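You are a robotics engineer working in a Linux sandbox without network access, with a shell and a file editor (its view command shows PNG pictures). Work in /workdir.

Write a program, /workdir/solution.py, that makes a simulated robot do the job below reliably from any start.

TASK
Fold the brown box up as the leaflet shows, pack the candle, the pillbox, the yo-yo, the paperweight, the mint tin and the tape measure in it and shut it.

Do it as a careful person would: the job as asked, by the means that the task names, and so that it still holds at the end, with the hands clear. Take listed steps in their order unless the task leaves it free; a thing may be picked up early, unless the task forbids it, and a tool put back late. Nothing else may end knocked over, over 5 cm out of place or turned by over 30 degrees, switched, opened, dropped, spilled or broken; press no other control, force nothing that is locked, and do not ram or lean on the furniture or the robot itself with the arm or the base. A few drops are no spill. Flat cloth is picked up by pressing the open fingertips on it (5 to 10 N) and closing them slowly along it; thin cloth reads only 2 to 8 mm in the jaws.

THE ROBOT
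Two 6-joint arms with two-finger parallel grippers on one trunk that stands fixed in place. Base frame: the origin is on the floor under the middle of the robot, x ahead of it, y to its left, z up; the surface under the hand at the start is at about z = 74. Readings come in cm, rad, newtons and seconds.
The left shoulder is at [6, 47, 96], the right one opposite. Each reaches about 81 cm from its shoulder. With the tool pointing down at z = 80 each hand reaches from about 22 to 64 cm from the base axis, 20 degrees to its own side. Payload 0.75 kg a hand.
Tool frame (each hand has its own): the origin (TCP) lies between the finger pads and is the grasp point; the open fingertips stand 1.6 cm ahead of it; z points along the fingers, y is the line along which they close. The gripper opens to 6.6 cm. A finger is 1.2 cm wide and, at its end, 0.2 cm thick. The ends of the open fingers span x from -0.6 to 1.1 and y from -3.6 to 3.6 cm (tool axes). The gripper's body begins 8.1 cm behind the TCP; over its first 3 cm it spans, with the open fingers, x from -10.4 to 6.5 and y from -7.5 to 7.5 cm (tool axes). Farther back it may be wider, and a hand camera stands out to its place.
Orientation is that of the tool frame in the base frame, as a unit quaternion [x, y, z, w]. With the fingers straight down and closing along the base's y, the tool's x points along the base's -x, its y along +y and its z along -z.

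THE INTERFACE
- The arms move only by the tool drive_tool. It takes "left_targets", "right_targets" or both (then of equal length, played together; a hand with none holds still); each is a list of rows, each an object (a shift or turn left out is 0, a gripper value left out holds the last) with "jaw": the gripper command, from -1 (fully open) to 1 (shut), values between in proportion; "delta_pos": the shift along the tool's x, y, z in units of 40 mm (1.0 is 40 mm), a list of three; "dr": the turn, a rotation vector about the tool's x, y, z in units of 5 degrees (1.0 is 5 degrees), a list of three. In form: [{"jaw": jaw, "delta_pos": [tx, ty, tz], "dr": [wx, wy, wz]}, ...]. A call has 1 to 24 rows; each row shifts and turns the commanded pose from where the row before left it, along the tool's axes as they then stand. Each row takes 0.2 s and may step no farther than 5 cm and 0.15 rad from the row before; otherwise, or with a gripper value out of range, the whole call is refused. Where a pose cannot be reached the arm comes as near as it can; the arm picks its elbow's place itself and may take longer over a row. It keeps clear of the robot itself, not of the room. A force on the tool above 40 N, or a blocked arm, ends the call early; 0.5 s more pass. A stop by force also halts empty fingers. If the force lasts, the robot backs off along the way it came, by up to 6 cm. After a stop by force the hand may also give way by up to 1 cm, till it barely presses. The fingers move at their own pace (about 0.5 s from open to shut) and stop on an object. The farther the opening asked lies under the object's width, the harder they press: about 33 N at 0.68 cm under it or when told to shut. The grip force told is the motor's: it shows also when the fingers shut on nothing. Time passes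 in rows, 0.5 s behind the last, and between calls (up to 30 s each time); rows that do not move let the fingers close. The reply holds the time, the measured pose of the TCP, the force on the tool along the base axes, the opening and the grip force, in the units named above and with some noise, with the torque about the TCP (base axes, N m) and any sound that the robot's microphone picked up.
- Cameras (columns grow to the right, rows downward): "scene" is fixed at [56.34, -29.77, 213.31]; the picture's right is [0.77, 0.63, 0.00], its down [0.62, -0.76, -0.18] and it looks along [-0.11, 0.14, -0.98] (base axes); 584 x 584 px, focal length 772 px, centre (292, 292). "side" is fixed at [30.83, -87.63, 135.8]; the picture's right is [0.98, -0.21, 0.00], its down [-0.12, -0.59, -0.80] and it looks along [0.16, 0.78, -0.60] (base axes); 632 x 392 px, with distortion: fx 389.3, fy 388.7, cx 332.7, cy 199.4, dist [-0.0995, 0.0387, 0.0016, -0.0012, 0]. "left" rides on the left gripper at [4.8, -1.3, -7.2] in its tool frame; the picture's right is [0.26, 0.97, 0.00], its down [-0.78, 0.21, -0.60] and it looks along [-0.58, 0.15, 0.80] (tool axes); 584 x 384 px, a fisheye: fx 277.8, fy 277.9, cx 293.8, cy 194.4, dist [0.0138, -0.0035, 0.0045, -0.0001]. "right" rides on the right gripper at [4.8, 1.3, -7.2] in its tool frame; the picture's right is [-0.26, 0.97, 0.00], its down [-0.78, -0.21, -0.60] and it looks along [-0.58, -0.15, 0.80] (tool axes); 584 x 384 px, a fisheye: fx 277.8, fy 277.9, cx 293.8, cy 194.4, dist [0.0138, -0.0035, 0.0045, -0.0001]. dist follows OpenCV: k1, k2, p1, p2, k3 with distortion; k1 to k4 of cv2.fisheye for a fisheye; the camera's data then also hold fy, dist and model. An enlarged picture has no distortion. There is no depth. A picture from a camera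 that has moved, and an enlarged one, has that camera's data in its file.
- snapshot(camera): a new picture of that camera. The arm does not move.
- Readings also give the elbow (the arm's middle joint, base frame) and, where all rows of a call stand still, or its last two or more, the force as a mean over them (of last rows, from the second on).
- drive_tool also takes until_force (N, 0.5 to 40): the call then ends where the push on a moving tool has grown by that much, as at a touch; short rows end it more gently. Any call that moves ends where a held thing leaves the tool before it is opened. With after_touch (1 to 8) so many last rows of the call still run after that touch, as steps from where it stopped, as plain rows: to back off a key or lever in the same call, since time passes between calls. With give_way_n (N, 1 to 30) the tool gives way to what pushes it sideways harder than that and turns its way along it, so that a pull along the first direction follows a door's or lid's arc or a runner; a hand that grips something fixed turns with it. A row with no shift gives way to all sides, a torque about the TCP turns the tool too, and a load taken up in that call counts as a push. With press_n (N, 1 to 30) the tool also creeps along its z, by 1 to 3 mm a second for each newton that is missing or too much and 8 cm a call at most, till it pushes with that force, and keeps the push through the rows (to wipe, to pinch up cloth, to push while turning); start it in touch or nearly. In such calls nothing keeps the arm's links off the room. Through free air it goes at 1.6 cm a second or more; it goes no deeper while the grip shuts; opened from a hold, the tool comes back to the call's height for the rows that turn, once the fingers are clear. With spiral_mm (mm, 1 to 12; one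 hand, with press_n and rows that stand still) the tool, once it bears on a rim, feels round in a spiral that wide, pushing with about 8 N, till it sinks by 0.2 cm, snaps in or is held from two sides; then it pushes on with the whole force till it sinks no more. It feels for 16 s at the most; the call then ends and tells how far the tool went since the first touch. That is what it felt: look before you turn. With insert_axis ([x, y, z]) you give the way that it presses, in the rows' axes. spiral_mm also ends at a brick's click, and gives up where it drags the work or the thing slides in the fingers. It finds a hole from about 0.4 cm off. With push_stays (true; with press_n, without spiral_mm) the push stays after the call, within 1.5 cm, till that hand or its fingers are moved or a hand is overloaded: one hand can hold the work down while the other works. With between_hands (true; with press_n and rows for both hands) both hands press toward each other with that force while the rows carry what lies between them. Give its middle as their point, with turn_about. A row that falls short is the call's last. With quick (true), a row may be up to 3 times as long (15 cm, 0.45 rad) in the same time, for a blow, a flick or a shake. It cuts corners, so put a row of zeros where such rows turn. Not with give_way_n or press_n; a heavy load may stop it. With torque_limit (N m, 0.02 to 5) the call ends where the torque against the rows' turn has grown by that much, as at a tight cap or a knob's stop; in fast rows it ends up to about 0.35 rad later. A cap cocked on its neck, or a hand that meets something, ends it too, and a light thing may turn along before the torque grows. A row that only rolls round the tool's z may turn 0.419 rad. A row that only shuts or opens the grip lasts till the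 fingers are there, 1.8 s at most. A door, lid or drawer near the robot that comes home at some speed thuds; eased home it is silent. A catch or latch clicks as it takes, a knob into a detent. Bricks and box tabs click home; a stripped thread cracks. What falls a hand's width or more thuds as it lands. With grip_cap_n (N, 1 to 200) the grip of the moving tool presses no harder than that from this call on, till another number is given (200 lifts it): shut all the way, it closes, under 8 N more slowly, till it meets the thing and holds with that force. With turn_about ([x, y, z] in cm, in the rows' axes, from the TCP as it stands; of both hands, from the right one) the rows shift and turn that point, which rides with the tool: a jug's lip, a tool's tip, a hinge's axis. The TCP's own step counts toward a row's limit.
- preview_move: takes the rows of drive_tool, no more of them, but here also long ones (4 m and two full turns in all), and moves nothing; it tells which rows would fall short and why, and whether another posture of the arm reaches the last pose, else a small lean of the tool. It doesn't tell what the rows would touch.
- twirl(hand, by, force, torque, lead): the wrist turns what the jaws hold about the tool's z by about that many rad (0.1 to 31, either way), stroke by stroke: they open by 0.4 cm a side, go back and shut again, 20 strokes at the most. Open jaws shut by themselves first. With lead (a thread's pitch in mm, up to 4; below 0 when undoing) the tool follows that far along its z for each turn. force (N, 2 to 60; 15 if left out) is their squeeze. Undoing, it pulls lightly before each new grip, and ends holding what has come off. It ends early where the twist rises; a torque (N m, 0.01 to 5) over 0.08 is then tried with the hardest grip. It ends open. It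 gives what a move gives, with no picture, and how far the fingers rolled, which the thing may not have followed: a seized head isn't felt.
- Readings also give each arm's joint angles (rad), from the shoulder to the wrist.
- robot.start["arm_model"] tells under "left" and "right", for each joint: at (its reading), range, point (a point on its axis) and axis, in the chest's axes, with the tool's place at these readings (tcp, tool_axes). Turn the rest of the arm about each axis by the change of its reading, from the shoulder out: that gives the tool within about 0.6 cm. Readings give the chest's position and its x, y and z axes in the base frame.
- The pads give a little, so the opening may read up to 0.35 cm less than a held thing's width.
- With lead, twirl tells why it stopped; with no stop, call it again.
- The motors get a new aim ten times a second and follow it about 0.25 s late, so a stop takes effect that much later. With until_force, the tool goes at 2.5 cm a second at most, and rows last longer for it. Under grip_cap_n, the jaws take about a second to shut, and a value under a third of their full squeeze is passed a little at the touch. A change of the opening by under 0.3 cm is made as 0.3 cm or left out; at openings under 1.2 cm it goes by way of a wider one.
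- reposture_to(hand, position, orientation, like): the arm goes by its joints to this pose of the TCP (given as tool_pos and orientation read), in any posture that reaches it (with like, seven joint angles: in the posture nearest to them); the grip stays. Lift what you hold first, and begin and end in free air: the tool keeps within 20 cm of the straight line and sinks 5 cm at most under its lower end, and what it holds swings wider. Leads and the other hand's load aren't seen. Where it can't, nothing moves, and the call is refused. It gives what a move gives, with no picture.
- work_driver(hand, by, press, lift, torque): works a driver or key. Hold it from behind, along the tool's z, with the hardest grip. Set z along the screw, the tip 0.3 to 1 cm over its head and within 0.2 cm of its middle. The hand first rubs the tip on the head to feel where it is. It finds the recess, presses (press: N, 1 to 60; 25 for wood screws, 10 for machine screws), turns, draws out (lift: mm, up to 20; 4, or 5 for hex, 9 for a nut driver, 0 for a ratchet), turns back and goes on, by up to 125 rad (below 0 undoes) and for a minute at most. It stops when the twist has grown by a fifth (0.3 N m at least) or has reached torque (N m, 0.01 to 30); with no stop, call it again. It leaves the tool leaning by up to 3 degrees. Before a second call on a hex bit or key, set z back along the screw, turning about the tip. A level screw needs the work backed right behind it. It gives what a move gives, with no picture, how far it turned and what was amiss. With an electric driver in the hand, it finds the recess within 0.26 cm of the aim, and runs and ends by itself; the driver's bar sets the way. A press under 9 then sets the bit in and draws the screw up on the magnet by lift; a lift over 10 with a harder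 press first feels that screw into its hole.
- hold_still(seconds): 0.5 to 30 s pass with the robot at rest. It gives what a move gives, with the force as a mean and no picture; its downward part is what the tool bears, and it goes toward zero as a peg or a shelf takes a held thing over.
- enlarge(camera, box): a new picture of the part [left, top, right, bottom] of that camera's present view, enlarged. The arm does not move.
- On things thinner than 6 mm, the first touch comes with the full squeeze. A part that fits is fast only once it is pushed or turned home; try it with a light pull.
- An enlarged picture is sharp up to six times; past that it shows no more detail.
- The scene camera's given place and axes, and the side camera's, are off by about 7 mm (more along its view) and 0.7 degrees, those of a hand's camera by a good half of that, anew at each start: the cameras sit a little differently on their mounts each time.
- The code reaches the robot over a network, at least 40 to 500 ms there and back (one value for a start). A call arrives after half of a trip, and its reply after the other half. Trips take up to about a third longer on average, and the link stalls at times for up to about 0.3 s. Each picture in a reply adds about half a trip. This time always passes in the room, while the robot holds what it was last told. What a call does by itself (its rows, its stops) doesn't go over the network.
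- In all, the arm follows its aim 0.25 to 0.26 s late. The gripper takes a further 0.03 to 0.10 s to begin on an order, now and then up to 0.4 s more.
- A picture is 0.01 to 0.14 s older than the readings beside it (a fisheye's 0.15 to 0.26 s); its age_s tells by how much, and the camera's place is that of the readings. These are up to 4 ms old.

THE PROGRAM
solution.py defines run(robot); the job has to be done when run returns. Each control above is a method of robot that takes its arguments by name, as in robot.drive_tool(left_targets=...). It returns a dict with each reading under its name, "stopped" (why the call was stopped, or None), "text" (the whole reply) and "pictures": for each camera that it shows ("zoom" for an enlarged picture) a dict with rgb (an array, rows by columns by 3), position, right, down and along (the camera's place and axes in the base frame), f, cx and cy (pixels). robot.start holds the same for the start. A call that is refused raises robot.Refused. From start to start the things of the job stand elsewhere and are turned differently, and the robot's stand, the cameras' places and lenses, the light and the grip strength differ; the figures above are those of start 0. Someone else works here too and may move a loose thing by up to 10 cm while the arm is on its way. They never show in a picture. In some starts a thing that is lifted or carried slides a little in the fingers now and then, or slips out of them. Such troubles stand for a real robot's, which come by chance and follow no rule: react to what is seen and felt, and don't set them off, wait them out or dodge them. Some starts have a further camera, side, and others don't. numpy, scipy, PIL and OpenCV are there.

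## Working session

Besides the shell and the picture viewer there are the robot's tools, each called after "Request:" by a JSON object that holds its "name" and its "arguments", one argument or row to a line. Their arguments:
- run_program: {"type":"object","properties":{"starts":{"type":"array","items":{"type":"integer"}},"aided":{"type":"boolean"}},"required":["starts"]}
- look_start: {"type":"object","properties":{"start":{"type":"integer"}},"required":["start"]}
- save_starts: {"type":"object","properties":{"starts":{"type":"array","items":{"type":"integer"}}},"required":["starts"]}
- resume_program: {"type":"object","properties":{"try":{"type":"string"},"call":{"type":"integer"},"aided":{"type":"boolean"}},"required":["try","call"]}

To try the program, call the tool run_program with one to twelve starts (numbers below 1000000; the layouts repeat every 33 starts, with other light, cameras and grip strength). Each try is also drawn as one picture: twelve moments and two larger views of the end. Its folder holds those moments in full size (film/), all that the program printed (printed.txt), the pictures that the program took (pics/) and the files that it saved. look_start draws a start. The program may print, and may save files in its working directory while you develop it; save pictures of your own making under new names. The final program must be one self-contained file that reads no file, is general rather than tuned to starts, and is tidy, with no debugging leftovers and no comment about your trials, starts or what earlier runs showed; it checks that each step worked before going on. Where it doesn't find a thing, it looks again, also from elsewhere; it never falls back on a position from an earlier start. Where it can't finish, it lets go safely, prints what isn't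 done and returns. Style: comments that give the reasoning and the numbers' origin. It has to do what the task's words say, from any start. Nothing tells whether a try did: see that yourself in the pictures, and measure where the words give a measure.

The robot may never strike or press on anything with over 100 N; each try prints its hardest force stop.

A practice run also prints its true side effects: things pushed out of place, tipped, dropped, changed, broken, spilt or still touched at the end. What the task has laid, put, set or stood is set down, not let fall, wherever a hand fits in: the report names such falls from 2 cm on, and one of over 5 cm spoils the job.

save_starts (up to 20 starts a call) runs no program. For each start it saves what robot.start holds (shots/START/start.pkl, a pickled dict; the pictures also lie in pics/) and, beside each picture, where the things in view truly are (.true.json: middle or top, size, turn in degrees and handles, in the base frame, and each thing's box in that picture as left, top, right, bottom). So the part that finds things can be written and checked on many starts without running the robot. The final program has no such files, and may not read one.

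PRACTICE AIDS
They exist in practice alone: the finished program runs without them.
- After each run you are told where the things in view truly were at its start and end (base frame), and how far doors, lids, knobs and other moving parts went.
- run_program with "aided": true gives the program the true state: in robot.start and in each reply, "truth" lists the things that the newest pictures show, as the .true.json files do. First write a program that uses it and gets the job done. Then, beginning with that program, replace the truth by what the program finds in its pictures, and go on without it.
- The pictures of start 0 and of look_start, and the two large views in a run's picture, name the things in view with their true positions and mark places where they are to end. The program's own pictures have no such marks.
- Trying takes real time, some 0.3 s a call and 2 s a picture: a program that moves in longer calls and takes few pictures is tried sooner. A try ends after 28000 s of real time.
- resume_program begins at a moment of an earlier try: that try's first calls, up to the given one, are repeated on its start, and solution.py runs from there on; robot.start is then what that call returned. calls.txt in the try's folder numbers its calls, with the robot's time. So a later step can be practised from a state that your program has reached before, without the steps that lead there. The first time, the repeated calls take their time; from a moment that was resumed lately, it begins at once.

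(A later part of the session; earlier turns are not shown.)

Request:
{"name": "run_program", "arguments": {
  "starts": [152,153,154,155,156,157,158,159,160,176,183,184]
}}

```text
start 152: the program ran to its end; ended at 3283 s after 1615 calls; force stops 0; side effects: none; picture: runs/104_start152/film.png
truly, at the start (base frame, cm): brown box middle [43.4, -0.8, 74.1], turned 178.0 degrees; candle middle [34.0, 31.9, 76.2], turned -88.0 degrees; brown box inside top [43.4, -1.0, 74.3], turned 178.0 degrees; pillbox middle [34.4, 22.9, 75.8], turned -88.0 degrees; yo-yo middle [43.0, 32.3, 76.2], turned -88.0 degrees; paperweight middle [43.3, 23.3, 75.9], turned -88.0 degrees; mint tin middle [52.0, 32.7, 75.7], turned -88.0 degrees; tape measure middle [52.1, 23.6, 75.7], turned -88.0 degrees; brown box right side middle [31.0, -0.5, 74.1], turned to 0.0 degrees (shut 90.0, open 0.0); brown box right front ear middle [31.4, 10.7, 74.1], turned to -0.0 degrees (shut 90.0, open 0.0); brown box right back ear middle [30.7, -11.3, 74.1], turned to 0.0 degrees (shut 90.0, open 0.0); brown box front wall middle [43.8, 10.1, 74.1], turned to -0.0 degrees (shut 90.0, open 0.0); brown box wall top middle [43.8, 12.7, 74.1], turned to -0.0 degrees (shut 90.0, open 0.0); brown box back wall middle [43.1, -11.8, 74.1], turned to -0.0 degrees (shut 90.0, open 0.0); blue kit board middle [43.2, 27.8, 74.4], turned -88.0 degrees; brown box inner wall middle [43.9, 15.2, 74.1], turned to 0.0 degrees (shut 90.0, open 0.0)
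truly, at the end (base frame, cm): brown box middle [37.8, -10.5, 74.1], turned -172.0 degrees; candle middle [32.3, -14.3, 75.6], turned -137.0 degrees; brown box inside top [37.8, -10.7, 74.3], turned -172.0 degrees; pillbox middle [31.2, -8.0, 75.2], turned -58.0 degrees; yo-yo middle [37.5, -14.1, 75.6], turned -19.0 degrees; paperweight middle [36.4, -7.4, 75.3], turned -112.0 degrees; mint tin middle [44.0, -12.6, 75.1], turned -82.0 degrees; tape measure middle [42.7, -6.6, 75.2], turned -81.0 degrees; brown box right back ear middle [31.4, -19.8, 76.4], turned to 89.4 degrees (shut 90.0, open 0.0); brown box back wall middle [39.0, -19.2, 76.4], turned to 87.0 degrees (shut 90.0, open 0.0); blue kit board middle [43.2, 27.8, 74.4], turned -88.0 degrees; brown box lid middle [37.9, -11.2, 79.0], turned to 90.6 degrees (shut 90.0, open 0.0); brown box left back ear middle [46.5, -17.7, 76.4], turned to 89.3 degrees (shut 90.0, open 0.0); brown box right lid wing middle [28.4, -12.2, 77.3], turned to 94.3 degrees (shut 90.0, open 0.0); brown box right side middle [27.7, -11.9, 76.4], turned to 89.3 degrees (shut 90.0, open 0.0); brown box left lid wing middle [47.3, -9.6, 77.3], turned to 96.8 degrees (shut 90.0, open 0.0)
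truly, parts that move: brown box right side turns from 90 (shut) to 0 (open) degrees: 0 at the start, 0 to 147.6 on the way, 89.3 at the end; brown box right front ear turns from 90 (shut) to 0 (open) degrees: -0 at the start, -32.2 to 129.7 on the way, 89.6 at the end; brown box right back ear turns from 90 (shut) to 0 (open) degrees: 0 at the start, -32.1 to 172 on the way, 89.4 at the end; brown box front wall turns from 90 (shut) to 0 (open) degrees: -0 at the start, -0.1 to 90.7 on the way, 89.4 at the end; brown box wall top turns from 90 (shut) to 0 (open) degrees: -0 at the start, -0 to 98.5 on the way, 81.1 at the end; brown box back wall turns from 90 (shut) to 0 (open) degrees: -0 at the start, -0.9 to 90.8 on the way, 87 at the end; brown box inner wall turns from 90 (shut) to 0 (open) degrees: 0 at the start, -1.1 to 109.4 on the way, 97.8 at the end; brown box lid turns from 90 (shut) to 0 (open) degrees: 0 at the start, -1.2 to 92.7 on the way, 90.6 at the end

start 153: the program ran to its end; ended at 2055 s after 1168 calls; force stops 0; side effects: none; picture: runs/104_start153/film.png
truly, at the start (base frame, cm): brown box middle [46.2, -14.8, 74.1], turned 150.0 degrees; candle middle [39.1, 12.5, 76.2], turned 0.0 degrees; brown box inside top [46.2, -14.9, 74.3], turned 150.0 degrees; pillbox middle [48.1, 12.5, 75.8], turned 0.0 degrees; yo-yo middle [39.1, 21.5, 76.2], turned 0.0 degrees; paperweight middle [48.1, 21.5, 75.9], turned 0.0 degrees; mint tin middle [39.1, 30.5, 75.7], turned 0.0 degrees; tape measure middle [48.1, 30.3, 75.7], turned 0.0 degrees; brown box right side middle [35.5, -8.6, 74.1], turned to 0.0 degrees (shut 90.0, open 0.0); brown box right back ear middle [30.1, -18.1, 74.1], turned to 0.0 degrees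 (shut 90.0, open 0.0); brown box right front ear middle [41.0, 1.1, 74.1], turned to -0.0 degrees (shut 90.0, open 0.0); blue kit board middle [43.6, 21.5, 74.4], turned 0.0 degrees; brown box back wall middle [40.8, -24.3, 74.1], turned to -0.0 degrees (shut 90.0, open 0.0); brown box front wall middle [51.7, -5.3, 74.1], turned to -0.0 degrees (shut 90.0, open 0.0); brown box wall top middle [52.9, -3.0, 74.1], turned to -0.0 degrees (shut 90.0, open 0.0); brown box inner wall middle [54.2, -0.8, 74.1], turned to 0.0 degrees (shut 90.0, open 0.0)
truly, at the end (base frame, cm): brown box middle [40.4, -11.3, 74.1], turned -168.0 degrees; candle middle [34.8, -15.5, 75.6], turned 62.0 degrees; brown box inside top [40.5, -11.4, 74.3], turned -168.0 degrees; pillbox middle [33.5, -9.4, 75.2], turned -46.0 degrees; yo-yo middle [40.5, -15.1, 75.6], turned 58.0 degrees; paperweight middle [38.6, -8.5, 75.3], turned 72.0 degrees; mint tin middle [47.0, -13.2, 75.1], turned -78.0 degrees; tape measure middle [45.1, -7.4, 75.2], turned -97.0 degrees; brown box right back ear middle [34.6, -21.0, 76.4], turned to 89.4 degrees (shut 90.0, open 0.0); brown box back wall middle [42.2, -19.9, 76.4], turned to 87.0 degrees (shut 90.0, open 0.0); blue kit board middle [43.8, 22.2, 74.4], turned 1.0 degrees; brown box right lid wing middle [31.1, -13.6, 77.2], turned to 92.6 degrees (shut 90.0, open 0.0); brown box lid middle [40.6, -12.0, 79.0], turned to 90.8 degrees (shut 90.0, open 0.0); brown box right side middle [30.5, -13.3, 76.4], turned to 89.2 degrees (shut 90.0, open 0.0); brown box left back ear middle [49.6, -17.9, 76.4], turned to 89.3 degrees (shut 90.0, open 0.0); brown box left lid wing middle [49.9, -9.7, 77.2], turned to 95.8 degrees (shut 90.0, open 0.0)
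truly, parts that move: brown box right side turns from 90 (shut) to 0 (open) degrees: 0 at the start, 0 to 145.2 on the way, 89.2 at the end; brown box right back ear turns from 90 (shut) to 0 (open) degrees: 0 at the start, -19.2 to 172 on the way, 89.4 at the end; brown box right front ear turns from 90 (shut) to 0 (open) degrees: -0 at the start, -19 to 132 on the way, 89.6 at the end; brown box back wall turns from 90 (shut) to 0 (open) degrees: -0 at the start, -1.2 to 90.7 on the way, 87 at the end; brown box front wall turns from 90 (shut) to 0 (open) degrees: -0 at the start, -0.1 to 90.6 on the way, 89.4 at the end; brown box wall top turns from 90 (shut) to 0 (open) degrees: -0 at the start, -0 to 97.9 on the way, 81.2 at the end; brown box inner wall turns from 90 (shut) to 0 (open) degrees: 0 at the start, -0.7 to 109.1 on the way, 97.8 at the end; brown box left lid wing turns from 90 (shut) to 0 (open) degrees: 0 at the start, 0 to 172 on the way, 95.8 at the end

start 154: the program ran to its end; ended at 2224 s after 1239 calls; force stops 2, the hardest at 40 N; side effects: none; picture: runs/104_start154/film.png
truly, at the start (base frame, cm): brown box middle [42.0, -15.5, 74.1], turned -154.0 degrees; candle middle [34.2, 23.9, 76.2], turned -92.0 degrees; brown box inside top [42.1, -15.6, 74.3], turned -154.0 degrees; pillbox middle [34.0, 14.9, 75.8], turned -92.0 degrees; yo-yo middle [43.2, 23.6, 76.2], turned -92.0 degrees; paperweight middle [43.0, 14.6, 75.9], turned -92.0 degrees; mint tin middle [52.2, 23.4, 75.7], turned -92.0 degrees; tape measure middle [51.7, 14.4, 75.7], turned -92.0 degrees; brown box front wall middle [37.2, -5.6, 74.1], turned to -0.0 degrees (shut 90.0, open 0.0); brown box wall top middle [36.1, -3.3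, 74.1], turned to -0.0 degrees (shut 90.0, open 0.0); brown box right front ear middle [26.0, -10.8, 74.1], turned to -0.0 degrees (shut 90.0, open 0.0); brown box inner wall middle [35.0, -1.0, 74.1], turned to 0.0 degrees (shut 90.0, open 0.0); brown box right side middle [30.8, -20.9, 74.1], turned to 0.0 degrees (shut 90.0, open 0.0); blue kit board middle [43.1, 19.1, 74.4], turned -92.0 degrees; brown box left front ear middle [48.3, 0.0, 74.1], turned to -0.0 degrees (shut 90.0, open 0.0); brown box left side middle [53.2, -10.0, 74.1], turned to 0.0 degrees (shut 90.0, open 0.0)
truly, at the end (base frame, cm): brown box middle [36.5, -11.3, 74.1], turned -176.0 degrees; candle middle [30.2, -15.0, 75.6], turned -88.0 degrees; brown box inside top [36.5, -11.5, 74.3], turned -176.0 degrees; pillbox middle [30.1, -8.6, 75.2], turned -88.0 degrees; yo-yo middle [36.0, -15.1, 75.6], turned -88.0 degrees; paperweight middle [36.0, -8.4, 75.3], turned -118.0 degrees; mint tin middle [42.6, -14.0, 75.1], turned -87.0 degrees; tape measure middle [42.3, -7.9, 75.2], turned -88.0 degrees; brown box back wall middle [37.1, -20.1, 76.4], turned to 87.3 degrees (shut 90.0, open 0.0); brown box right back ear middle [29.5, -20.2, 76.4], turned to 89.4 degrees (shut 90.0, open 0.0); brown box left back ear middle [44.7, -19.1, 76.4], turned to 89.5 degrees (shut 90.0, open 0.0); blue kit board middle [43.1, 19.1, 74.4], turned -92.0 degrees; brown box lid middle [36.6, -12.0, 78.6], turned to 93.1 degrees (shut 90.0, open 0.0); brown box right lid wing middle [26.9, -12.4, 76.9], turned to 92.6 degrees (shut 90.0, open 0.0); brown box right side middle [26.4, -12.0, 76.4], turned to 90.3 degrees (shut 90.0, open 0.0); brown box left lid wing middle [46.1, -11.1, 76.9], turned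 to 93.9 degrees (shut 90.0, open 0.0)
truly, parts that move: brown box front wall turns from 90 (shut) to 0 (open) degrees: -0 at the start, -0.6 to 90.7 on the way, 89.4 at the end; brown box wall top turns from 90 (shut) to 0 (open) degrees: -0 at the start, -0 to 97.8 on the way, 80.9 at the end; brown box right front ear turns from 90 (shut) to 0 (open) degrees: -0 at the start, -27.9 to 126.9 on the way, 89.6 at the end; brown box inner wall turns from 90 (shut) to 0 (open) degrees: 0 at the start, 0 to 108.8 on the way, 98.1 at the end; brown box right side turns from 90 (shut) to 0 (open) degrees: 0 at the start, 0 to 146.8 on the way, 90.3 at the end; brown box left front ear turns from 90 (shut) to 0 (open) degrees: -0 at the start, -18 to 122.7 on the way, 89.6 at the end; brown box left side turns from 90 (shut) to 0 (open) degrees: 0 at the start, 0 to 142.5 on the way, 89.2 at the end; brown box right lid wing turns from 90 (shut) to 0 (open) degrees: 0 at the start, 0 to 164.6 on the way, 92.6 at the end

start 155: the program ran to its end; ended at 2038 s after 1167 calls; force stops 0; side effects: none; picture: runs/104_start155/film.png
truly, at the start (base frame, cm): brown box middle [41.7, -18.4, 74.1], turned 156.0 degrees; candle middle [31.7, 19.7, 76.2], turned -98.0 degrees; brown box inside top [41.6, -18.5, 74.3], turned 156.0 degrees; pillbox middle [30.4, 10.7, 75.8], turned -98.0 degrees; yo-yo middle [40.6, 18.4, 76.2], turned -98.0 degrees; paperweight middle [39.3, 9.5, 75.9], turned -98.0 degrees; mint tin middle [49.5, 17.1, 75.7], turned -98.0 degrees; tape measure middle [48.0, 8.3, 75.7], turned -98.0 degrees; brown box right side middle [30.3, -13.4, 74.1], turned to 0.0 degrees (shut 90.0, open 0.0); brown box right front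 ear middle [34.8, -3.2, 74.1], turned to -0.0 degrees (shut 90.0, open 0.0); brown box right back ear middle [26.0, -23.4, 74.1], turned to 0.0 degrees (shut 90.0, open 0.0); brown box front wall middle [46.1, -8.4, 74.1], turned to -0.0 degrees (shut 90.0, open 0.0); blue kit board middle [39.9, 13.9, 74.4], turned -98.0 degrees; brown box back wall middle [37.3, -28.4, 74.1], turned to -0.0 degrees (shut 90.0, open 0.0); brown box wall top middle [47.1, -6.0, 74.1], turned to -0.0 degrees (shut 90.0, open 0.0); brown box inner wall middle [48.1, -3.7, 74.1], turned to 0.0 degrees (shut 90.0, open 0.0)
truly, at the end (base frame, cm): brown box middle [37.0, -12.7, 74.1], turned -177.0 degrees; candle middle [31.3, -16.0, 75.6], turned -139.0 degrees; brown box inside top [37.0, -12.9, 74.3], turned -177.0 degrees; pillbox middle [30.4, -9.9, 75.2], turned -124.0 degrees; yo-yo middle [36.5, -16.5, 75.6], turned -79.0 degrees; paperweight middle [36.0, -10.2, 75.3], turned -119.0 degrees; mint tin middle [42.7, -15.5, 75.1], turned -89.0 degrees; tape measure middle [41.6, -9.3, 75.2], turned -94.0 degrees; brown box back wall middle [37.5, -21.4, 76.4], turned to 87.1 degrees (shut 90.0, open 0.0); brown box right back ear middle [29.9, -21.4, 76.4], turned to 89.4 degrees (shut 90.0, open 0.0); brown box left back ear middle [45.1, -20.6, 76.4], turned to 89.5 degrees (shut 90.0, open 0.0); brown box lid middle [37.1, -13.4, 78.9], turned to 91.4 degrees (shut 90.0, open 0.0); blue kit board middle [40.0, 13.9, 74.4], turned -98.0 degrees; brown box right lid wing middle [27.5, -13.6, 77.1], turned to 95.1 degrees (shut 90.0, open 0.0); brown box right side middle [26.9, -13.3, 76.4], turned to 90.8 degrees (shut 90.0, open 0.0); brown box left lid wing middle [46.7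, -12.5, 77.1], turned to 91.3 degrees (shut 90.0, open 0.0)
truly, parts that move: brown box right side turns from 90 (shut) to 0 (open) degrees: 0 at the start, 0 to 144.6 on the way, 90.8 at the end; brown box right front ear turns from 90 (shut) to 0 (open) degrees: -0 at the start, -23.8 to 130.2 on the way, 89.6 at the end; brown box right back ear turns from 90 (shut) to 0 (open) degrees: 0 at the start, -23.7 to 172 on the way, 89.4 at the end; brown box front wall turns from 90 (shut) to 0 (open) degrees: -0 at the start, -0.2 to 90.7 on the way, 89.4 at the end; brown box back wall turns from 90 (shut) to 0 (open) degrees: -0 at the start, -1 to 90.8 on the way, 87.1 at the end; brown box wall top turns from 90 (shut) to 0 (open) degrees: -0 at the start, -0 to 98.5 on the way, 81.4 at the end; brown box inner wall turns from 90 (shut) to 0 (open) degrees: 0 at the start, -1.2 to 104.7 on the way, 97.6 at the end; brown box lid flap turns from 90 (shut) to 0 (open) degrees: 0 at the start, 0 to 135.4 on the way, 87.9 at the end

start 156: the program ran to its end; ended at 2158 s after 1048 calls; force stops 1, the hardest at 40 N; side effects: none; picture: runs/104_start156/film.png
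truly, at the start (base frame, cm): brown box middle [43.9, -7.4, 74.1], turned -171.0 degrees; candle middle [68.0, 20.6, 76.2], turned 90.0 degrees; brown box inside top [44.0, -7.6, 74.3], turned -171.0 degrees; pillbox middle [68.0, 29.6, 75.8], turned 90.0 degrees; yo-yo middle [59.0, 20.6, 76.2], turned 90.0 degrees; paperweight middle [59.0, 29.6, 75.9], turned 90.0 degrees; mint tin middle [50.0, 20.6, 75.7], turned 90.0 degrees; tape measure middle [50.3, 29.6, 75.7], turned 90.0 degrees; brown box right side middle [31.7, -9.5, 74.1], turned to 0.0 degrees (shut 90.0, open 0.0); brown box right front ear middle [29.9, 1.6, 74.1], turned to -0.0 degrees (shut 90.0, open 0.0); brown box right back ear middle [33.5, -20.2, 74.1], turned to 0.0 degrees (shut 90.0, open 0.0); blue kit board middle [59.0, 25.1, 74.4], turned 90.0 degrees; brown box front wall middle [42.2, 3.3, 74.1], turned to -0.0 degrees (shut 90.0, open 0.0); brown box wall top middle [41.7, 5.9, 74.1], turned to -0.0 degrees (shut 90.0, open 0.0); brown box back wall middle [45.7, -18.2, 74.1], turned to -0.0 degrees (shut 90.0, open 0.0); brown box inner wall middle [41.3, 8.4, 74.1], turned to 0.0 degrees (shut 90.0, open 0.0)
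truly, at the end (base frame, cm): brown box middle [41.0, -9.0, 74.1], turned -176.0 degrees; candle middle [35.1, -12.8, 75.6], turned 110.0 degrees; brown box inside top [41.0, -9.2, 74.3], turned -176.0 degrees; pillbox middle [34.5, -6.5, 75.2], turned 77.0 degrees; yo-yo middle [41.0, -12.9, 75.6], turned -41.0 degrees; paperweight middle [40.0, -6.1, 75.3], turned 64.0 degrees; mint tin middle [46.9, -12.0, 75.1], turned 94.0 degrees; tape measure middle [46.8, -5.8, 75.2], turned 78.0 degrees; brown box right back ear middle [34.0, -17.9, 76.4], turned to 89.3 degrees (shut 90.0, open 0.0); brown box back wall middle [41.6, -17.7, 76.4], turned to 87.1 degrees (shut 90.0, open 0.0); brown box left back ear middle [49.2, -16.8, 76.4], turned to 89.3 degrees (shut 90.0, open 0.0); brown box lid middle [41.1, -9.7, 78.9], turned to 91.4 degrees (shut 90.0, open 0.0); brown box right lid wing middle [31.6, -10.0, 77.1], turned to 96.1 degrees (shut 90.0, open 0.0); brown box right side middle [30.9, -9.7, 76.4], turned to 89.3 degrees (shut 90.0, open 0.0); brown box right front ear middle [33.1, -1.2, 76.4], turned to 89.6 degrees (shut 90.0, open 0.0); brown box wall top middle [40.4, -0.6, 78.7], turned to 82.0 degrees (shut 90.0, open 0.0)
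truly, parts that move: brown box right side turns from 90 (shut) to 0 (open) degrees: 0 at the start, 0 to 152.1 on the way, 89.3 at the end; brown box right front ear turns from 90 (shut) to 0 (open) degrees: -0 at the start, -46 to 134.7 on the way, 89.6 at the end; brown box right back ear turns from 90 (shut) to 0 (open) degrees: 0 at the start, -45.9 to 172 on the way, 89.3 at the end; brown box front wall turns from 90 (shut) to 0 (open) degrees: -0 at the start, -1.1 to 92.4 on the way, 89.4 at the end; brown box wall top turns from 90 (shut) to 0 (open) degrees: -0 at the start, -0 to 98.5 on the way, 82 at the end; brown box back wall turns from 90 (shut) to 0 (open) degrees: -0 at the start, -2.4 to 90.7 on the way, 87.1 at the end; brown box inner wall turns from 90 (shut) to 0 (open) degrees: 0 at the start, -1.6 to 108.4 on the way, 97 at the end; brown box right lid wing turns from 90 (shut) to 0 (open) degrees: 0 at the start, 0 to 168.2 on the way, 96.1 at the end

start 157: the program ran to its end; ended at 2070 s after 1054 calls; force stops 0; side effects: none; picture: runs/104_start157/film.png
truly, at the start (base frame, cm): brown box middle [42.5, -14.9, 74.1], turned 162.0 degrees; candle middle [30.8, 26.1, 76.2], turned -91.0 degrees; brown box inside top [42.5, -15.0, 74.3], turned 162.0 degrees; pillbox middle [30.6, 17.1, 75.8], turned -91.0 degrees; yo-yo middle [39.8, 26.0, 76.2], turned -91.0 degrees; paperweight middle [39.6, 17.0, 75.9], turned -91.0 degrees; mint tin middle [48.8, 25.9, 75.7], turned -91.0 degrees; tape measure middle [48.4, 16.9, 75.7], turned -91.0 degrees; blue kit board middle [39.7, 21.5, 74.4], turned -91.0 degrees; brown box right front ear middle [34.1, -0.5, 74.1], turned to -0.0 degrees (shut 90.0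, open 0.0); brown box right side middle [30.7, -11.1, 74.1], turned to 0.0 degrees (shut 90.0, open 0.0); brown box front wall middle [45.9, -4.5, 74.1], turned to -0.0 degrees (shut 90.0, open 0.0); brown box wall top middle [46.7, -2.0, 74.1], turned to -0.0 degrees (shut 90.0, open 0.0); brown box inner wall middle [47.4, 0.4, 74.1], turned to 0.0 degrees (shut 90.0, open 0.0); brown box right back ear middle [27.4, -21.4, 74.1], turned to 0.0 degrees (shut 90.0, open 0.0); towel basket middle [63.5, 49.0, 77.5], turned -90.0 degrees
truly, at the end (base frame, cm): brown box middle [38.8, -11.1, 74.1], turned -173.0 degrees; candle middle [33.1, -14.7, 75.6], turned -144.0 degrees; brown box inside top [38.8, -11.3, 74.3], turned -173.0 degrees; pillbox middle [31.4, -8.6, 75.2], turned -39.0 degrees; yo-yo middle [38.5, -15.2, 75.6], turned -39.0 degrees; paperweight middle [37.9, -8.4, 75.3], turned -173.0 degrees; mint tin middle [45.1, -13.5, 75.1], turned -84.0 degrees; tape measure middle [43.6, -7.4, 75.2], turned -85.0 degrees; brown box right back ear middle [32.4, -20.4, 76.4], turned to 89.4 degrees (shut 90.0, open 0.0); brown box back wall middle [39.9, -19.8, 76.4], turned to 87.3 degrees (shut 90.0, open 0.0); blue kit board middle [39.7, 21.5, 74.4], turned -91.0 degrees; brown box lid middle [38.9, -11.8, 78.6], turned to 93.2 degrees (shut 90.0, open 0.0); brown box left back ear middle [47.5, -18.4, 76.4], turned to 89.5 degrees (shut 90.0, open 0.0); brown box right lid wing middle [29.3, -12.8, 76.8], turned to 93.0 degrees (shut 90.0, open 0.0); brown box right side middle [28.8, -12.4, 76.4], turned to 90.3 degrees (shut 90.0, open 0.0); brown box left lid wing middle [48.3, -10.3, 76.8], turned to 95.7 degrees (shut 90.0, open 0.0)
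truly, parts that move: brown box right front ear turns from 90 (shut) to 0 (open) degrees: -0 at the start, -27.9 to 133.8 on the way, 89.6 at the end; brown box right side turns from 90 (shut) to 0 (open) degrees: 0 at the start, 0 to 146.8 on the way, 90.3 at the end; brown box front wall turns from 90 (shut) to 0 (open) degrees: -0 at the start, -0.1 to 90.7 on the way, 89.4 at the end; brown box wall top turns from 90 (shut) to 0 (open) degrees: -0 at the start, -0.2 to 98.6 on the way, 80.7 at the end; brown box inner wall turns from 90 (shut) to 0 (open) degrees: 0 at the start, -0.8 to 109.1 on the way, 98.3 at the end; brown box right back ear turns from 90 (shut) to 0 (open) degrees: 0 at the start, -27.9 to 172 on the way, 89.4 at the end; brown box left lid wing turns from 90 (shut) to 0 (open) degrees: 0 at the start, 0 to 172 on the way, 95.7 at the end; brown box left back ear turns from 90 (shut) to 0 (open) degrees: 0 at the start, -15.2 to 172 on the way, 89.5 at the end

start 158: the program ran to its end; ended at 2285 s after 1218 calls; force stops 2, the hardest at 40 N; side effects: none; picture: runs/104_start158/film.png
truly, at the start (base frame, cm): brown box middle [47.2, -15.0, 74.1], turned 175.0 degrees; candle middle [48.1, 28.7, 76.2], turned 179.0 degrees; brown box inside top [47.2, -15.2, 74.3], turned 175.0 degrees; pillbox middle [39.1, 28.9, 75.8], turned 179.0 degrees; yo-yo middle [47.9, 19.7, 76.2], turned 179.0 degrees; paperweight middle [38.9, 19.9, 75.9], turned 179.0 degrees; mint tin middle [47.7, 10.7, 75.7], turned 179.0 degrees; tape measure middle [38.7, 11.2, 75.7], turned 179.0 degrees; blue kit board middle [43.4, 19.8, 74.4], turned 179.0 degrees; brown box right front ear middle [35.8, -2.8, 74.1], turned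 to -0.0 degrees (shut 90.0, open 0.0); brown box right side middle [34.8, -13.9, 74.1], turned to 0.0 degrees (shut 90.0, open 0.0); towel basket middle [68.5, 39.0, 77.5], turned -90.0 degrees; brown box right back ear middle [33.9, -24.7, 74.1], turned to 0.0 degrees (shut 90.0, open 0.0); dishtowel middle [71.2, 37.7, 76.5], its own corners [[71.6, 50.6, 74.5], [64.3, 36.8, 74.7], [77.2, 26.1, 74.5], [77.6, 39.0, 76.1]], 22% lying open; brown box front wall middle [48.2, -4.1, 74.1], turned to -0.0 degrees (shut 90.0, open 0.0); brown box wall top middle [48.4, -1.5, 74.1], turned to -0.0 degrees (shut 90.0, open 0.0)
truly, at the end (base frame, cm): brown box middle [40.7, -9.5, 74.1], turned -177.0 degrees; candle middle [34.6, -12.8, 75.6], turned 167.0 degrees; brown box inside top [40.7, -9.7, 74.3], turned -177.0 degrees; pillbox middle [34.1, -6.7, 75.2], turned 167.0 degrees; yo-yo middle [40.3, -13.4, 75.6], turned 168.0 degrees; paperweight middle [39.9, -6.7, 75.3], turned 122.0 degrees; mint tin middle [46.6, -12.5, 75.1], turned 93.0 degrees; tape measure middle [46.6, -6.4, 75.2], turned 137.0 degrees; brown box right back ear middle [33.5, -18.2, 76.4], turned to 89.5 degrees (shut 90.0, open 0.0); brown box back wall middle [41.2, -18.3, 76.4], turned to 87.1 degrees (shut 90.0, open 0.0); blue kit board middle [43.4, 19.8, 74.4], turned 179.0 degrees; brown box left back ear middle [48.8, -17.5, 76.4], turned to 89.3 degrees (shut 90.0, open 0.0); brown box lid middle [40.7, -10.2, 78.9], turned to 91.3 degrees (shut 90.0, open 0.0); brown box right lid wing middle [31.1, -10.4, 77.1], turned to 92.4 degrees (shut 90.0, open 0.0); brown box right side middle [30.5, -10.0, 76.4], turned to 89.3 degrees (shut 90.0, open 0.0); brown box right front ear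 middle [33.0, -1.6, 76.4], turned to 89.6 degrees (shut 90.0, open 0.0)
truly, parts that move: brown box right front ear turns from 90 (shut) to 0 (open) degrees: -0 at the start, -27.9 to 135.9 on the way, 89.6 at the end; brown box right side turns from 90 (shut) to 0 (open) degrees: 0 at the start, 0 to 146.8 on the way, 89.3 at the end; brown box right back ear turns from 90 (shut) to 0 (open) degrees: 0 at the start, -27.9 to 172 on the way, 89.5 at the end; brown box front wall turns from 90 (shut) to 0 (open) degrees: -0 at the start, -0.1 to 90.7 on the way, 89.4 at the end; brown box wall top turns from 90 (shut) to 0 (open) degrees: -0 at the start, -0 to 98.5 on the way, 81.3 at the end; brown box lid turns from 90 (shut) to 0 (open) degrees: 0 at the start, -1 to 93 on the way, 91.3 at the end; brown box right lid wing turns from 90 (shut) to 0 (open) degrees: 0 at the start, 0 to 170.3 on the way, 92.4 at the end; brown box back wall turns from 90 (shut) to 0 (open) degrees: -0 at the start, -1.3 to 90.8 on the way, 87.1 at the end

start 159: the program ran to its end; ended at 2003 s after 1074 calls; force stops 0; side effects: none; picture: runs/104_start159/film.png
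truly, at the start (base frame, cm): brown box middle [44.0, -3.3, 74.1], turned 167.0 degrees; candle middle [36.2, 35.7, 76.2], turned -98.0 degrees; brown box inside top [44.0, -3.4, 74.3], turned 167.0 degrees; pillbox middle [35.0, 26.8, 75.8], turned -98.0 degrees; yo-yo middle [45.1, 34.5, 76.2], turned -98.0 degrees; paperweight middle [43.9, 25.6, 75.9], turned -98.0 degrees; mint tin middle [54.1, 33.2, 75.7], turned -98.0 degrees; tape measure middle [52.6, 24.4, 75.7], turned -98.0 degrees; brown box right side middle [32.0, -0.5, 74.1], turned to 0.0 degrees (shut 90.0, open 0.0); brown box right front ear middle [34.5, 10.4, 74.1], turned to -0.0 degrees (shut 90.0, open 0.0); brown box right back ear middle [29.5, -11.0, 74.1], turned to 0.0 degrees (shut 90.0, open 0.0); brown box front wall middle [46.5, 7.4, 74.1], turned to -0.0 degrees (shut 90.0, open 0.0); brown box wall top middle [47.1, 9.9, 74.1], turned to -0.0 degrees (shut 90.0, open 0.0); blue kit board middle [44.5, 30.0, 74.4], turned -98.0 degrees; brown box inner wall middle [47.7, 12.4, 74.1], turned to 0.0 degrees (shut 90.0, open 0.0); brown box back wall middle [41.6, -13.9, 74.1], turned to -0.0 degrees (shut 90.0, open 0.0)
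truly, at the end (base frame, cm): brown box middle [38.8, -10.8, 74.1], turned -171.0 degrees; candle middle [33.3, -14.7, 75.6], turned -150.0 degrees; brown box inside top [38.9, -11.0, 74.3], turned -171.0 degrees; yo-yo middle [39.3, -14.6, 75.6], turned 180.0 degrees; paperweight middle [37.7, -8.2, 75.3], turned -111.0 degrees; mint tin middle [44.6, -13.2, 75.1], turned -80.0 degrees; tape measure middle [43.5, -7.0, 75.2], turned -106.0 degrees; brown box right back ear middle [32.6, -20.2, 76.3], turned to 89.4 degrees (shut 90.0, open 0.0); brown box back wall middle [40.2, -19.4, 76.4], turned to 87.3 degrees (shut 90.0, open 0.0); brown box lid middle [38.9, -11.5, 78.4], turned to 94.4 degrees (shut 90.0, open 0.0); blue kit board middle [44.5, 30.0, 74.4], turned -98.0 degrees; brown box left back ear middle [47.6, -17.9, 76.4], turned to 89.4 degrees (shut 90.0, open 0.0); brown box right lid wing middle [29.4, -12.7, 76.7], turned to 92.3 degrees (shut 90.0, open 0.0); brown box right side middle [28.9, -12.3, 76.4], turned to 91.1 degrees (shut 90.0, open 0.0); brown box left lid wing middle [48.3, -9.8, 76.7], turned to 95.3 degrees (shut 90.0, open 0.0); brown box left side middle [48.9, -9.2, 76.4], turned to 89.5 degrees (shut 90.0, open 0.0)
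truly, parts that move: brown box right side turns from 90 (shut) to 0 (open) degrees: 0 at the start, 0 to 145.3 on the way, 91.1 at the end; brown box right front ear turns from 90 (shut) to 0 (open) degrees: -0 at the start, -25.4 to 130.7 on the way, 89.6 at the end; brown box right back ear turns from 90 (shut) to 0 (open) degrees: 0 at the start, -25.4 to 172 on the way, 89.4 at the end; brown box front wall turns from 90 (shut) to 0 (open) degrees: -0 at the start, -0.2 to 90.7 on the way, 89.4 at the end; brown box wall top turns from 90 (shut) to 0 (open) degrees: -0 at the start, -0 to 98.2 on the way, 85.7 at the end; brown box inner wall turns from 90 (shut) to 0 (open) degrees: 0 at the start, -0.6 to 109.5 on the way, 93.3 at the end; brown box back wall turns from 90 (shut) to 0 (open) degrees: -0 at the start, -0.9 to 90.7 on the way, 87.3 at the end; brown box lid turns from 90 (shut) to 0 (open) degrees: 0 at the start, -0.7 to 94.4 on the way, 94.4 at the end

start 160: the program ran to its end; ended at 1912 s after 1085 calls; force stops 0; side effects: none; picture: runs/104_start160/film.png
truly, at the start (base frame, cm): brown box middle [43.4, -14.2, 74.1], turned -169.0 degrees; candle middle [34.4, 22.3, 76.2], turned -86.0 degrees; brown box inside top [43.4, -14.3, 74.3], turned -169.0 degrees; pillbox middle [35.0, 13.3, 75.8], turned -86.0 degrees; yo-yo middle [43.3, 22.9, 76.2], turned -86.0 degrees; paperweight middle [44.0, 14.0, 75.9], turned -86.0 degrees; mint tin middle [52.3, 23.6, 75.7], turned -86.0 degrees; tape measure middle [52.7, 14.6, 75.7], turned -86.0 degrees; brown box front wall middle [41.3, -3.4, 74.1], turned to -0.0 degrees (shut 90.0, open 0.0); brown box wall top middle [40.8, -0.9, 74.1], turned to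 -0.0 degrees (shut 90.0, open 0.0); brown box right front ear middle [29.1, -5.5, 74.1], turned to -0.0 degrees (shut 90.0, open 0.0); brown box inner wall middle [40.4, 1.6, 74.1], turned to 0.0 degrees (shut 90.0, open 0.0); brown box right side middle [31.2, -16.5, 74.1], turned to 0.0 degrees (shut 90.0, open 0.0); brown box left front ear middle [53.5, -0.9, 74.1], turned to -0.0 degrees (shut 90.0, open 0.0); blue kit board middle [43.7, 18.4, 74.4], turned -86.0 degrees; brown box left side middle [55.6, -11.8, 74.1], turned to 0.0 degrees (shut 90.0, open 0.0)
truly, at the end (base frame, cm): brown box middle [37.3, -10.8, 74.1], turned -175.0 degrees; candle middle [31.4, -14.9, 75.6], turned -80.0 degrees; brown box inside top [37.3, -11.0, 74.3], turned -175.0 degrees; pillbox middle [31.2, -8.8, 75.2], turned -126.0 degrees; yo-yo middle [37.2, -14.7, 75.6], turned -80.0 degrees; paperweight middle [36.1, -8.0, 75.3], turned -54.0 degrees; mint tin middle [43.0, -14.0, 75.1], turned -85.0 degrees; tape measure middle [42.5, -7.5, 75.2], turned -88.0 degrees; brown box back wall middle [38.1, -19.6, 76.4], turned to 87.1 degrees (shut 90.0, open 0.0); brown box right back ear middle [30.6, -19.8, 76.3], turned to 90.6 degrees (shut 90.0, open 0.0); brown box left back ear middle [45.7, -18.4, 76.4], turned to 89.3 degrees (shut 90.0, open 0.0); brown box lid middle [37.4, -11.6, 78.9], turned to 91.2 degrees (shut 90.0, open 0.0); blue kit board middle [43.7, 18.4, 74.4], turned -86.0 degrees; brown box right lid wing middle [27.8, -12.1, 77.2], turned to 92.7 degrees (shut 90.0, open 0.0); brown box right side middle [27.3, -11.8, 76.4], turned to 91.5 degrees (shut 90.0, open 0.0); brown box left lid wing middle [47.0, -10.3, 77.2], turned to 89.3 degrees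 (shut 90.0, open 0.0)
truly, parts that move: brown box front wall turns from 90 (shut) to 0 (open) degrees: -0 at the start, -0.1 to 90.7 on the way, 89.4 at the end; brown box wall top turns from 90 (shut) to 0 (open) degrees: -0 at the start, -0 to 98 on the way, 80.7 at the end; brown box right front ear turns from 90 (shut) to 0 (open) degrees: -0 at the start, -29.3 to 137.8 on the way, 89.6 at the end; brown box inner wall turns from 90 (shut) to 0 (open) degrees: 0 at the start, -0.9 to 108.8 on the way, 98.3 at the end; brown box right side turns from 90 (shut) to 0 (open) degrees: 0 at the start, 0 to 147.2 on the way, 91.5 at the end; brown box left front ear turns from 90 (shut) to 0 (open) degrees: -0 at the start, -13.6 to 124.3 on the way, 90.7 at the end; brown box left side turns from 90 (shut) to 0 (open) degrees: 0 at the start, 0 to 143.1 on the way, 89 at the end; brown box lid turns from 90 (shut) to 0 (open) degrees: 0 at the start, -1.3 to 91.8 on the way, 91.2 at the end

start 176: the program ran to its end; ended at 1646 s after 927 calls; force stops 1, the hardest at 40 N; side effects: none; picture: runs/104_start176/film.png
truly, at the start (base frame, cm): brown box middle [42.8, -26.4, 74.1], turned 151.0 degrees; candle middle [35.1, 15.2, 76.2], turned -88.0 degrees; brown box inside top [42.7, -26.6, 74.3], turned 151.0 degrees; pillbox middle [35.4, 6.2, 75.8], turned -88.0 degrees; yo-yo middle [44.0, 15.5, 76.2], turned -88.0 degrees; paperweight middle [44.4, 6.5, 75.9], turned -88.0 degrees; mint tin middle [53.0, 15.8, 75.7], turned -88.0 degrees; tape measure middle [53.1, 6.8, 75.7], turned -88.0 degrees; brown box right side middle [31.9, -20.4, 74.1], turned to 0.0 degrees (shut 90.0, open 0.0); brown box right front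 ear middle [37.3, -10.6, 74.1], turned to -0.0 degrees (shut 90.0, open 0.0); brown box front wall middle [48.0, -16.8, 74.1], turned to -0.0 degrees (shut 90.0, open 0.0); brown box right back ear middle [26.7, -29.9, 74.1], turned to 0.0 degrees (shut 90.0, open 0.0); brown box wall top middle [49.3, -14.6, 74.1], turned to -0.0 degrees (shut 90.0, open 0.0); brown box back wall middle [37.5, -36.0, 74.1], turned to -0.0 degrees (shut 90.0, open 0.0); brown box inner wall middle [50.5, -12.4, 74.1], turned to 0.0 degrees (shut 90.0, open 0.0); blue kit board middle [44.2, 11.0, 74.4], turned -88.0 degrees
truly, at the end (base frame, cm): brown box middle [35.5, -12.4, 74.1], turned 179.0 degrees; candle middle [29.5, -15.4, 75.6], turned -132.0 degrees; brown box inside top [35.5, -12.6, 74.3], turned 179.0 degrees; pillbox middle [29.2, -9.2, 75.2], turned -103.0 degrees; yo-yo middle [34.7, -16.4, 75.6], turned -56.0 degrees; paperweight middle [34.0, -9.9, 75.3], turned -122.0 degrees; mint tin middle [41.5, -15.8, 75.1], turned -92.0 degrees; tape measure middle [40.4, -9.9, 75.2], turned -89.0 degrees; brown box back wall middle [35.4, -21.2, 76.4], turned to 87.1 degrees (shut 90.0, open 0.0); brown box left back ear middle [43.0, -20.9, 76.4], turned to 89.4 degrees (shut 90.0, open 0.0); brown box right back ear middle [27.7, -20.7, 76.4], turned to 89.3 degrees (shut 90.0, open 0.0); blue kit board middle [44.2, 11.2, 74.4], turned -88.0 degrees; brown box lid middle [35.5, -13.2, 78.8], turned to 92.0 degrees (shut 90.0, open 0.0); brown box left lid wing middle [45.2, -13.0, 77.0], turned to 90.5 degrees (shut 90.0, open 0.0); brown box wall top middle [35.6, -4.1, 78.7], turned to 80.6 degrees (shut 90.0, open 0.0); brown box right front ear middle [28.3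, -4.0, 76.4], turned to 89.6 degrees (shut 90.0, open 0.0)
truly, parts that move: brown box right side turns from 90 (shut) to 0 (open) degrees: 0 at the start, 0 to 142.3 on the way, 89.1 at the end; brown box right front ear turns from 90 (shut) to 0 (open) degrees: -0 at the start, -17.1 to 128.7 on the way, 89.6 at the end; brown box front wall turns from 90 (shut) to 0 (open) degrees: -0 at the start, -0.1 to 91.7 on the way, 89.4 at the end; brown box right back ear turns from 90 (shut) to 0 (open) degrees: 0 at the start, -17 to 172 on the way, 89.3 at the end; brown box wall top turns from 90 (shut) to 0 (open) degrees: -0 at the start, -0 to 98 on the way, 80.6 at the end; brown box back wall turns from 90 (shut) to 0 (open) degrees: -0 at the start, -1.5 to 90.7 on the way, 87.1 at the end; brown box inner wall turns from 90 (shut) to 0 (open) degrees: 0 at the start, -0.7 to 106.9 on the way, 98.3 at the end; brown box left lid wing turns from 90 (shut) to 0 (open) degrees: 0 at the start, 0 to 163.1 on the way, 90.5 at the end

start 183: the program ran to its end; ended at 2174 s after 1116 calls; force stops 0; side effects: none; picture: runs/104_start183/film.png
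truly, at the start (base frame, cm): brown box middle [47.3, -24.5, 74.1], turned -165.0 degrees; candle middle [39.4, 13.2, 76.2], turned -88.0 degrees; brown box inside top [47.3, -24.7, 74.3], turned -165.0 degrees; pillbox middle [39.7, 4.2, 75.8], turned -88.0 degrees; yo-yo middle [48.4, 13.5, 76.2], turned -88.0 degrees; paperweight middle [48.7, 4.5, 75.9], turned -88.0 degrees; mint tin middle [57.4, 13.8, 75.7], turned -88.0 degrees; tape measure middle [57.5, 4.8, 75.7], turned -88.0 degrees; brown box right front ear middle [32.4, -17.1, 74.1], turned to -0.0 degrees (shut 90.0, open 0.0); brown box right side middle [35.3, -27.8, 74.1], turned to 0.0 degrees (shut 90.0, open 0.0); brown box front wall middle [44.4, -14.0, 74.1], turned to -0.0 degrees (shut 90.0, open 0.0); brown box wall top middle [43.7, -11.5, 74.1], turned to -0.0 degrees (shut 90.0, open 0.0); brown box inner wall middle [43.0, -9.1, 74.1], turned to 0.0 degrees (shut 90.0, open 0.0); brown box right back ear middle [38.2, -38.3, 74.1], turned to 0.0 degrees (shut 90.0, open 0.0); blue kit board middle [48.6, 9.0, 74.4], turned -88.0 degrees; brown box left front ear middle [56.3, -10.4, 74.1], turned to -0.0 degrees (shut 90.0, open 0.0)
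truly, at the end (base frame, cm): brown box middle [40.5, -10.9, 74.1], turned -175.0 degrees; candle middle [34.6, -14.4, 75.6], turned -82.0 degrees; brown box inside top [40.5, -11.0, 74.3], turned -175.0 degrees; pillbox middle [33.9, -8.2, 75.2], turned -98.0 degrees; yo-yo middle [40.2, -14.7, 75.6], turned -157.0 degrees; paperweight middle [39.3, -8.4, 75.3], turned -114.0 degrees; mint tin middle [46.4, -13.7, 75.1], turned 96.0 degrees; tape measure middle [45.4, -7.8, 75.2], turned -40.0 degrees; brown box right back ear middle [33.7, -19.8, 76.4], turned to 89.4 degrees (shut 90.0, open 0.0); brown box back wall middle [41.3, -19.6, 76.4], turned to 86.9 degrees (shut 90.0, open 0.0); brown box lid middle [40.6, -11.6, 79.2], turned to 89.1 degrees (shut 90.0, open 0.0); brown box right lid wing middle [31.0, -12.0, 77.5], turned to 93.2 degrees (shut 90.0, open 0.0); brown box left back ear middle [48.9, -18.5, 76.4], turned to 89.3 degrees (shut 90.0, open 0.0); brown box right side middle [30.4, -11.8, 76.4], turned to 90.1 degrees (shut 90.0, open 0.0); brown box left lid wing middle [50.0, -10.4, 77.5], turned to 96.8 degrees (shut 90.0, open 0.0); blue kit board middle [48.6, 9.0, 74.4], turned -88.0 degrees
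truly, parts that move: brown box right front ear turns from 90 (shut) to 0 (open) degrees: -0 at the start, -53.7 to 126.1 on the way, 89.6 at the end; brown box right side turns from 90 (shut) to 0 (open) degrees: 0 at the start, 0 to 152.5 on the way, 90.1 at the end; brown box front wall turns from 90 (shut) to 0 (open) degrees: -0 at the start, -0.1 to 90.7 on the way, 89.4 at the end; brown box wall top turns from 90 (shut) to 0 (open) degrees: -0 at the start, -0 to 98.7 on the way, 81.3 at the end; brown box inner wall turns from 90 (shut) to 0 (open) degrees: 0 at the start, -0.8 to 108.6 on the way, 97.7 at the end; brown box right back ear turns from 90 (shut) to 0 (open) degrees: 0 at the start, -53.7 to 172 on the way, 89.4 at the end; brown box left front ear turns from 90 (shut) to 0 (open) degrees: -0 at the start, -12.2 to 125.2 on the way, 90.6 at the end; brown box back wall turns from 90 (shut) to 0 (open) degrees: -0 at the start, -1.2 to 90.7 on the way, 86.9 at the end

start 184: the program ran to its end; ended at 2151 s after 1257 calls; force stops 2, the hardest at 40 N; side effects: none; picture: runs/104_start184/film.png
truly, at the start (base frame, cm): brown box middle [43.5, -23.3, 74.1], turned -172.0 degrees; candle middle [46.6, 24.4, 76.2], turned 172.0 degrees; brown box inside top [43.6, -23.5, 74.3], turned -172.0 degrees; pillbox middle [37.6, 25.6, 75.8], turned 172.0 degrees; yo-yo middle [45.4, 15.5, 76.2], turned 172.0 degrees; paperweight middle [36.4, 16.7, 75.9], turned 172.0 degrees; mint tin middle [44.2, 6.6, 75.7], turned 172.0 degrees; tape measure middle [35.3, 8.0, 75.7], turned 172.0 degrees; brown box right front ear middle [29.7, -14.0, 74.1], turned to -0.0 degrees (shut 90.0, open 0.0); brown box wall top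 middle [41.6, -10.0, 74.1], turned to -0.0 degrees (shut 90.0, open 0.0); brown box inner wall middle [41.3, -7.5, 74.1], turned to 0.0 degrees (shut 90.0, open 0.0); brown box front wall middle [42.0, -12.5, 74.1], turned to -0.0 degrees (shut 90.0, open 0.0); blue kit board middle [40.9, 16.1, 74.4], turned 172.0 degrees; brown box right side middle [31.3, -25.1, 74.1], turned to 0.0 degrees (shut 90.0, open 0.0); brown box left front ear middle [54.2, -10.5, 74.1], turned to -0.0 degrees (shut 90.0, open 0.0); brown box left side middle [55.8, -21.6, 74.1], turned to 0.0 degrees (shut 90.0, open 0.0)
truly, at the end (base frame, cm): brown box middle [40.3, -9.4, 74.1], turned -177.0 degrees; candle middle [34.4, -12.9, 75.6], turned 175.0 degrees; brown box inside top [40.3, -9.6, 74.3], turned -177.0 degrees; pillbox middle [34.0, -6.7, 75.2], turned 176.0 degrees; yo-yo middle [40.2, -13.3, 75.6], turned 174.0 degrees; paperweight middle [39.1, -6.8, 75.3], turned -179.0 degrees; mint tin middle [46.0, -12.8, 75.1], turned 91.0 degrees; tape measure middle [45.7, -6.3, 75.2], turned 118.0 degrees; brown box right back ear middle [33.1, -18.2, 76.4], turned to 89.3 degrees (shut 90.0, open 0.0); brown box back wall middle [40.8, -18.2, 76.4], turned to 87.1 degrees (shut 90.0, open 0.0); blue kit board middle [40.9, 16.2, 74.4], turned 172.0 degrees; brown box left back ear middle [48.4, -17.4, 76.4], turned to 89.3 degrees (shut 90.0, open 0.0); brown box lid middle [40.4, -10.2, 78.9], turned to 90.9 degrees (shut 90.0, open 0.0); brown box right lid wing middle [30.8, -10.3, 77.2], turned to 95.5 degrees (shut 90.0, open 0.0); brown box right side middle [30.1, -10.0, 76.4], turned to 89.1 degrees (shut 90.0, open 0.0); brown box right front ear middle [32.6,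 -1.5, 76.4], turned to 89.6 degrees (shut 90.0, open 0.0)
truly, parts that move: brown box right front ear turns from 90 (shut) to 0 (open) degrees: -0 at the start, -27 to 133.4 on the way, 89.6 at the end; brown box wall top turns from 90 (shut) to 0 (open) degrees: -0 at the start, -0 to 98.5 on the way, 80.9 at the end; brown box inner wall turns from 90 (shut) to 0 (open) degrees: 0 at the start, -1.1 to 108.3 on the way, 98.1 at the end; brown box front wall turns from 90 (shut) to 0 (open) degrees: -0 at the start, -0.8 to 91.2 on the way, 89.4 at the end; brown box right side turns from 90 (shut) to 0 (open) degrees: 0 at the start, 0 to 146.6 on the way, 89.1 at the end; brown box left front ear turns from 90 (shut) to 0 (open) degrees: -0 at the start, -15.7 to 125.6 on the way, 90.8 at the end; brown box left side turns from 90 (shut) to 0 (open) degrees: 0 at the start, 0 to 143.8 on the way, 89.1 at the end; brown box lid turns from 90 (shut) to 0 (open) degrees: 0 at the start, -0.8 to 92.1 on the way, 90.9 at the end
```

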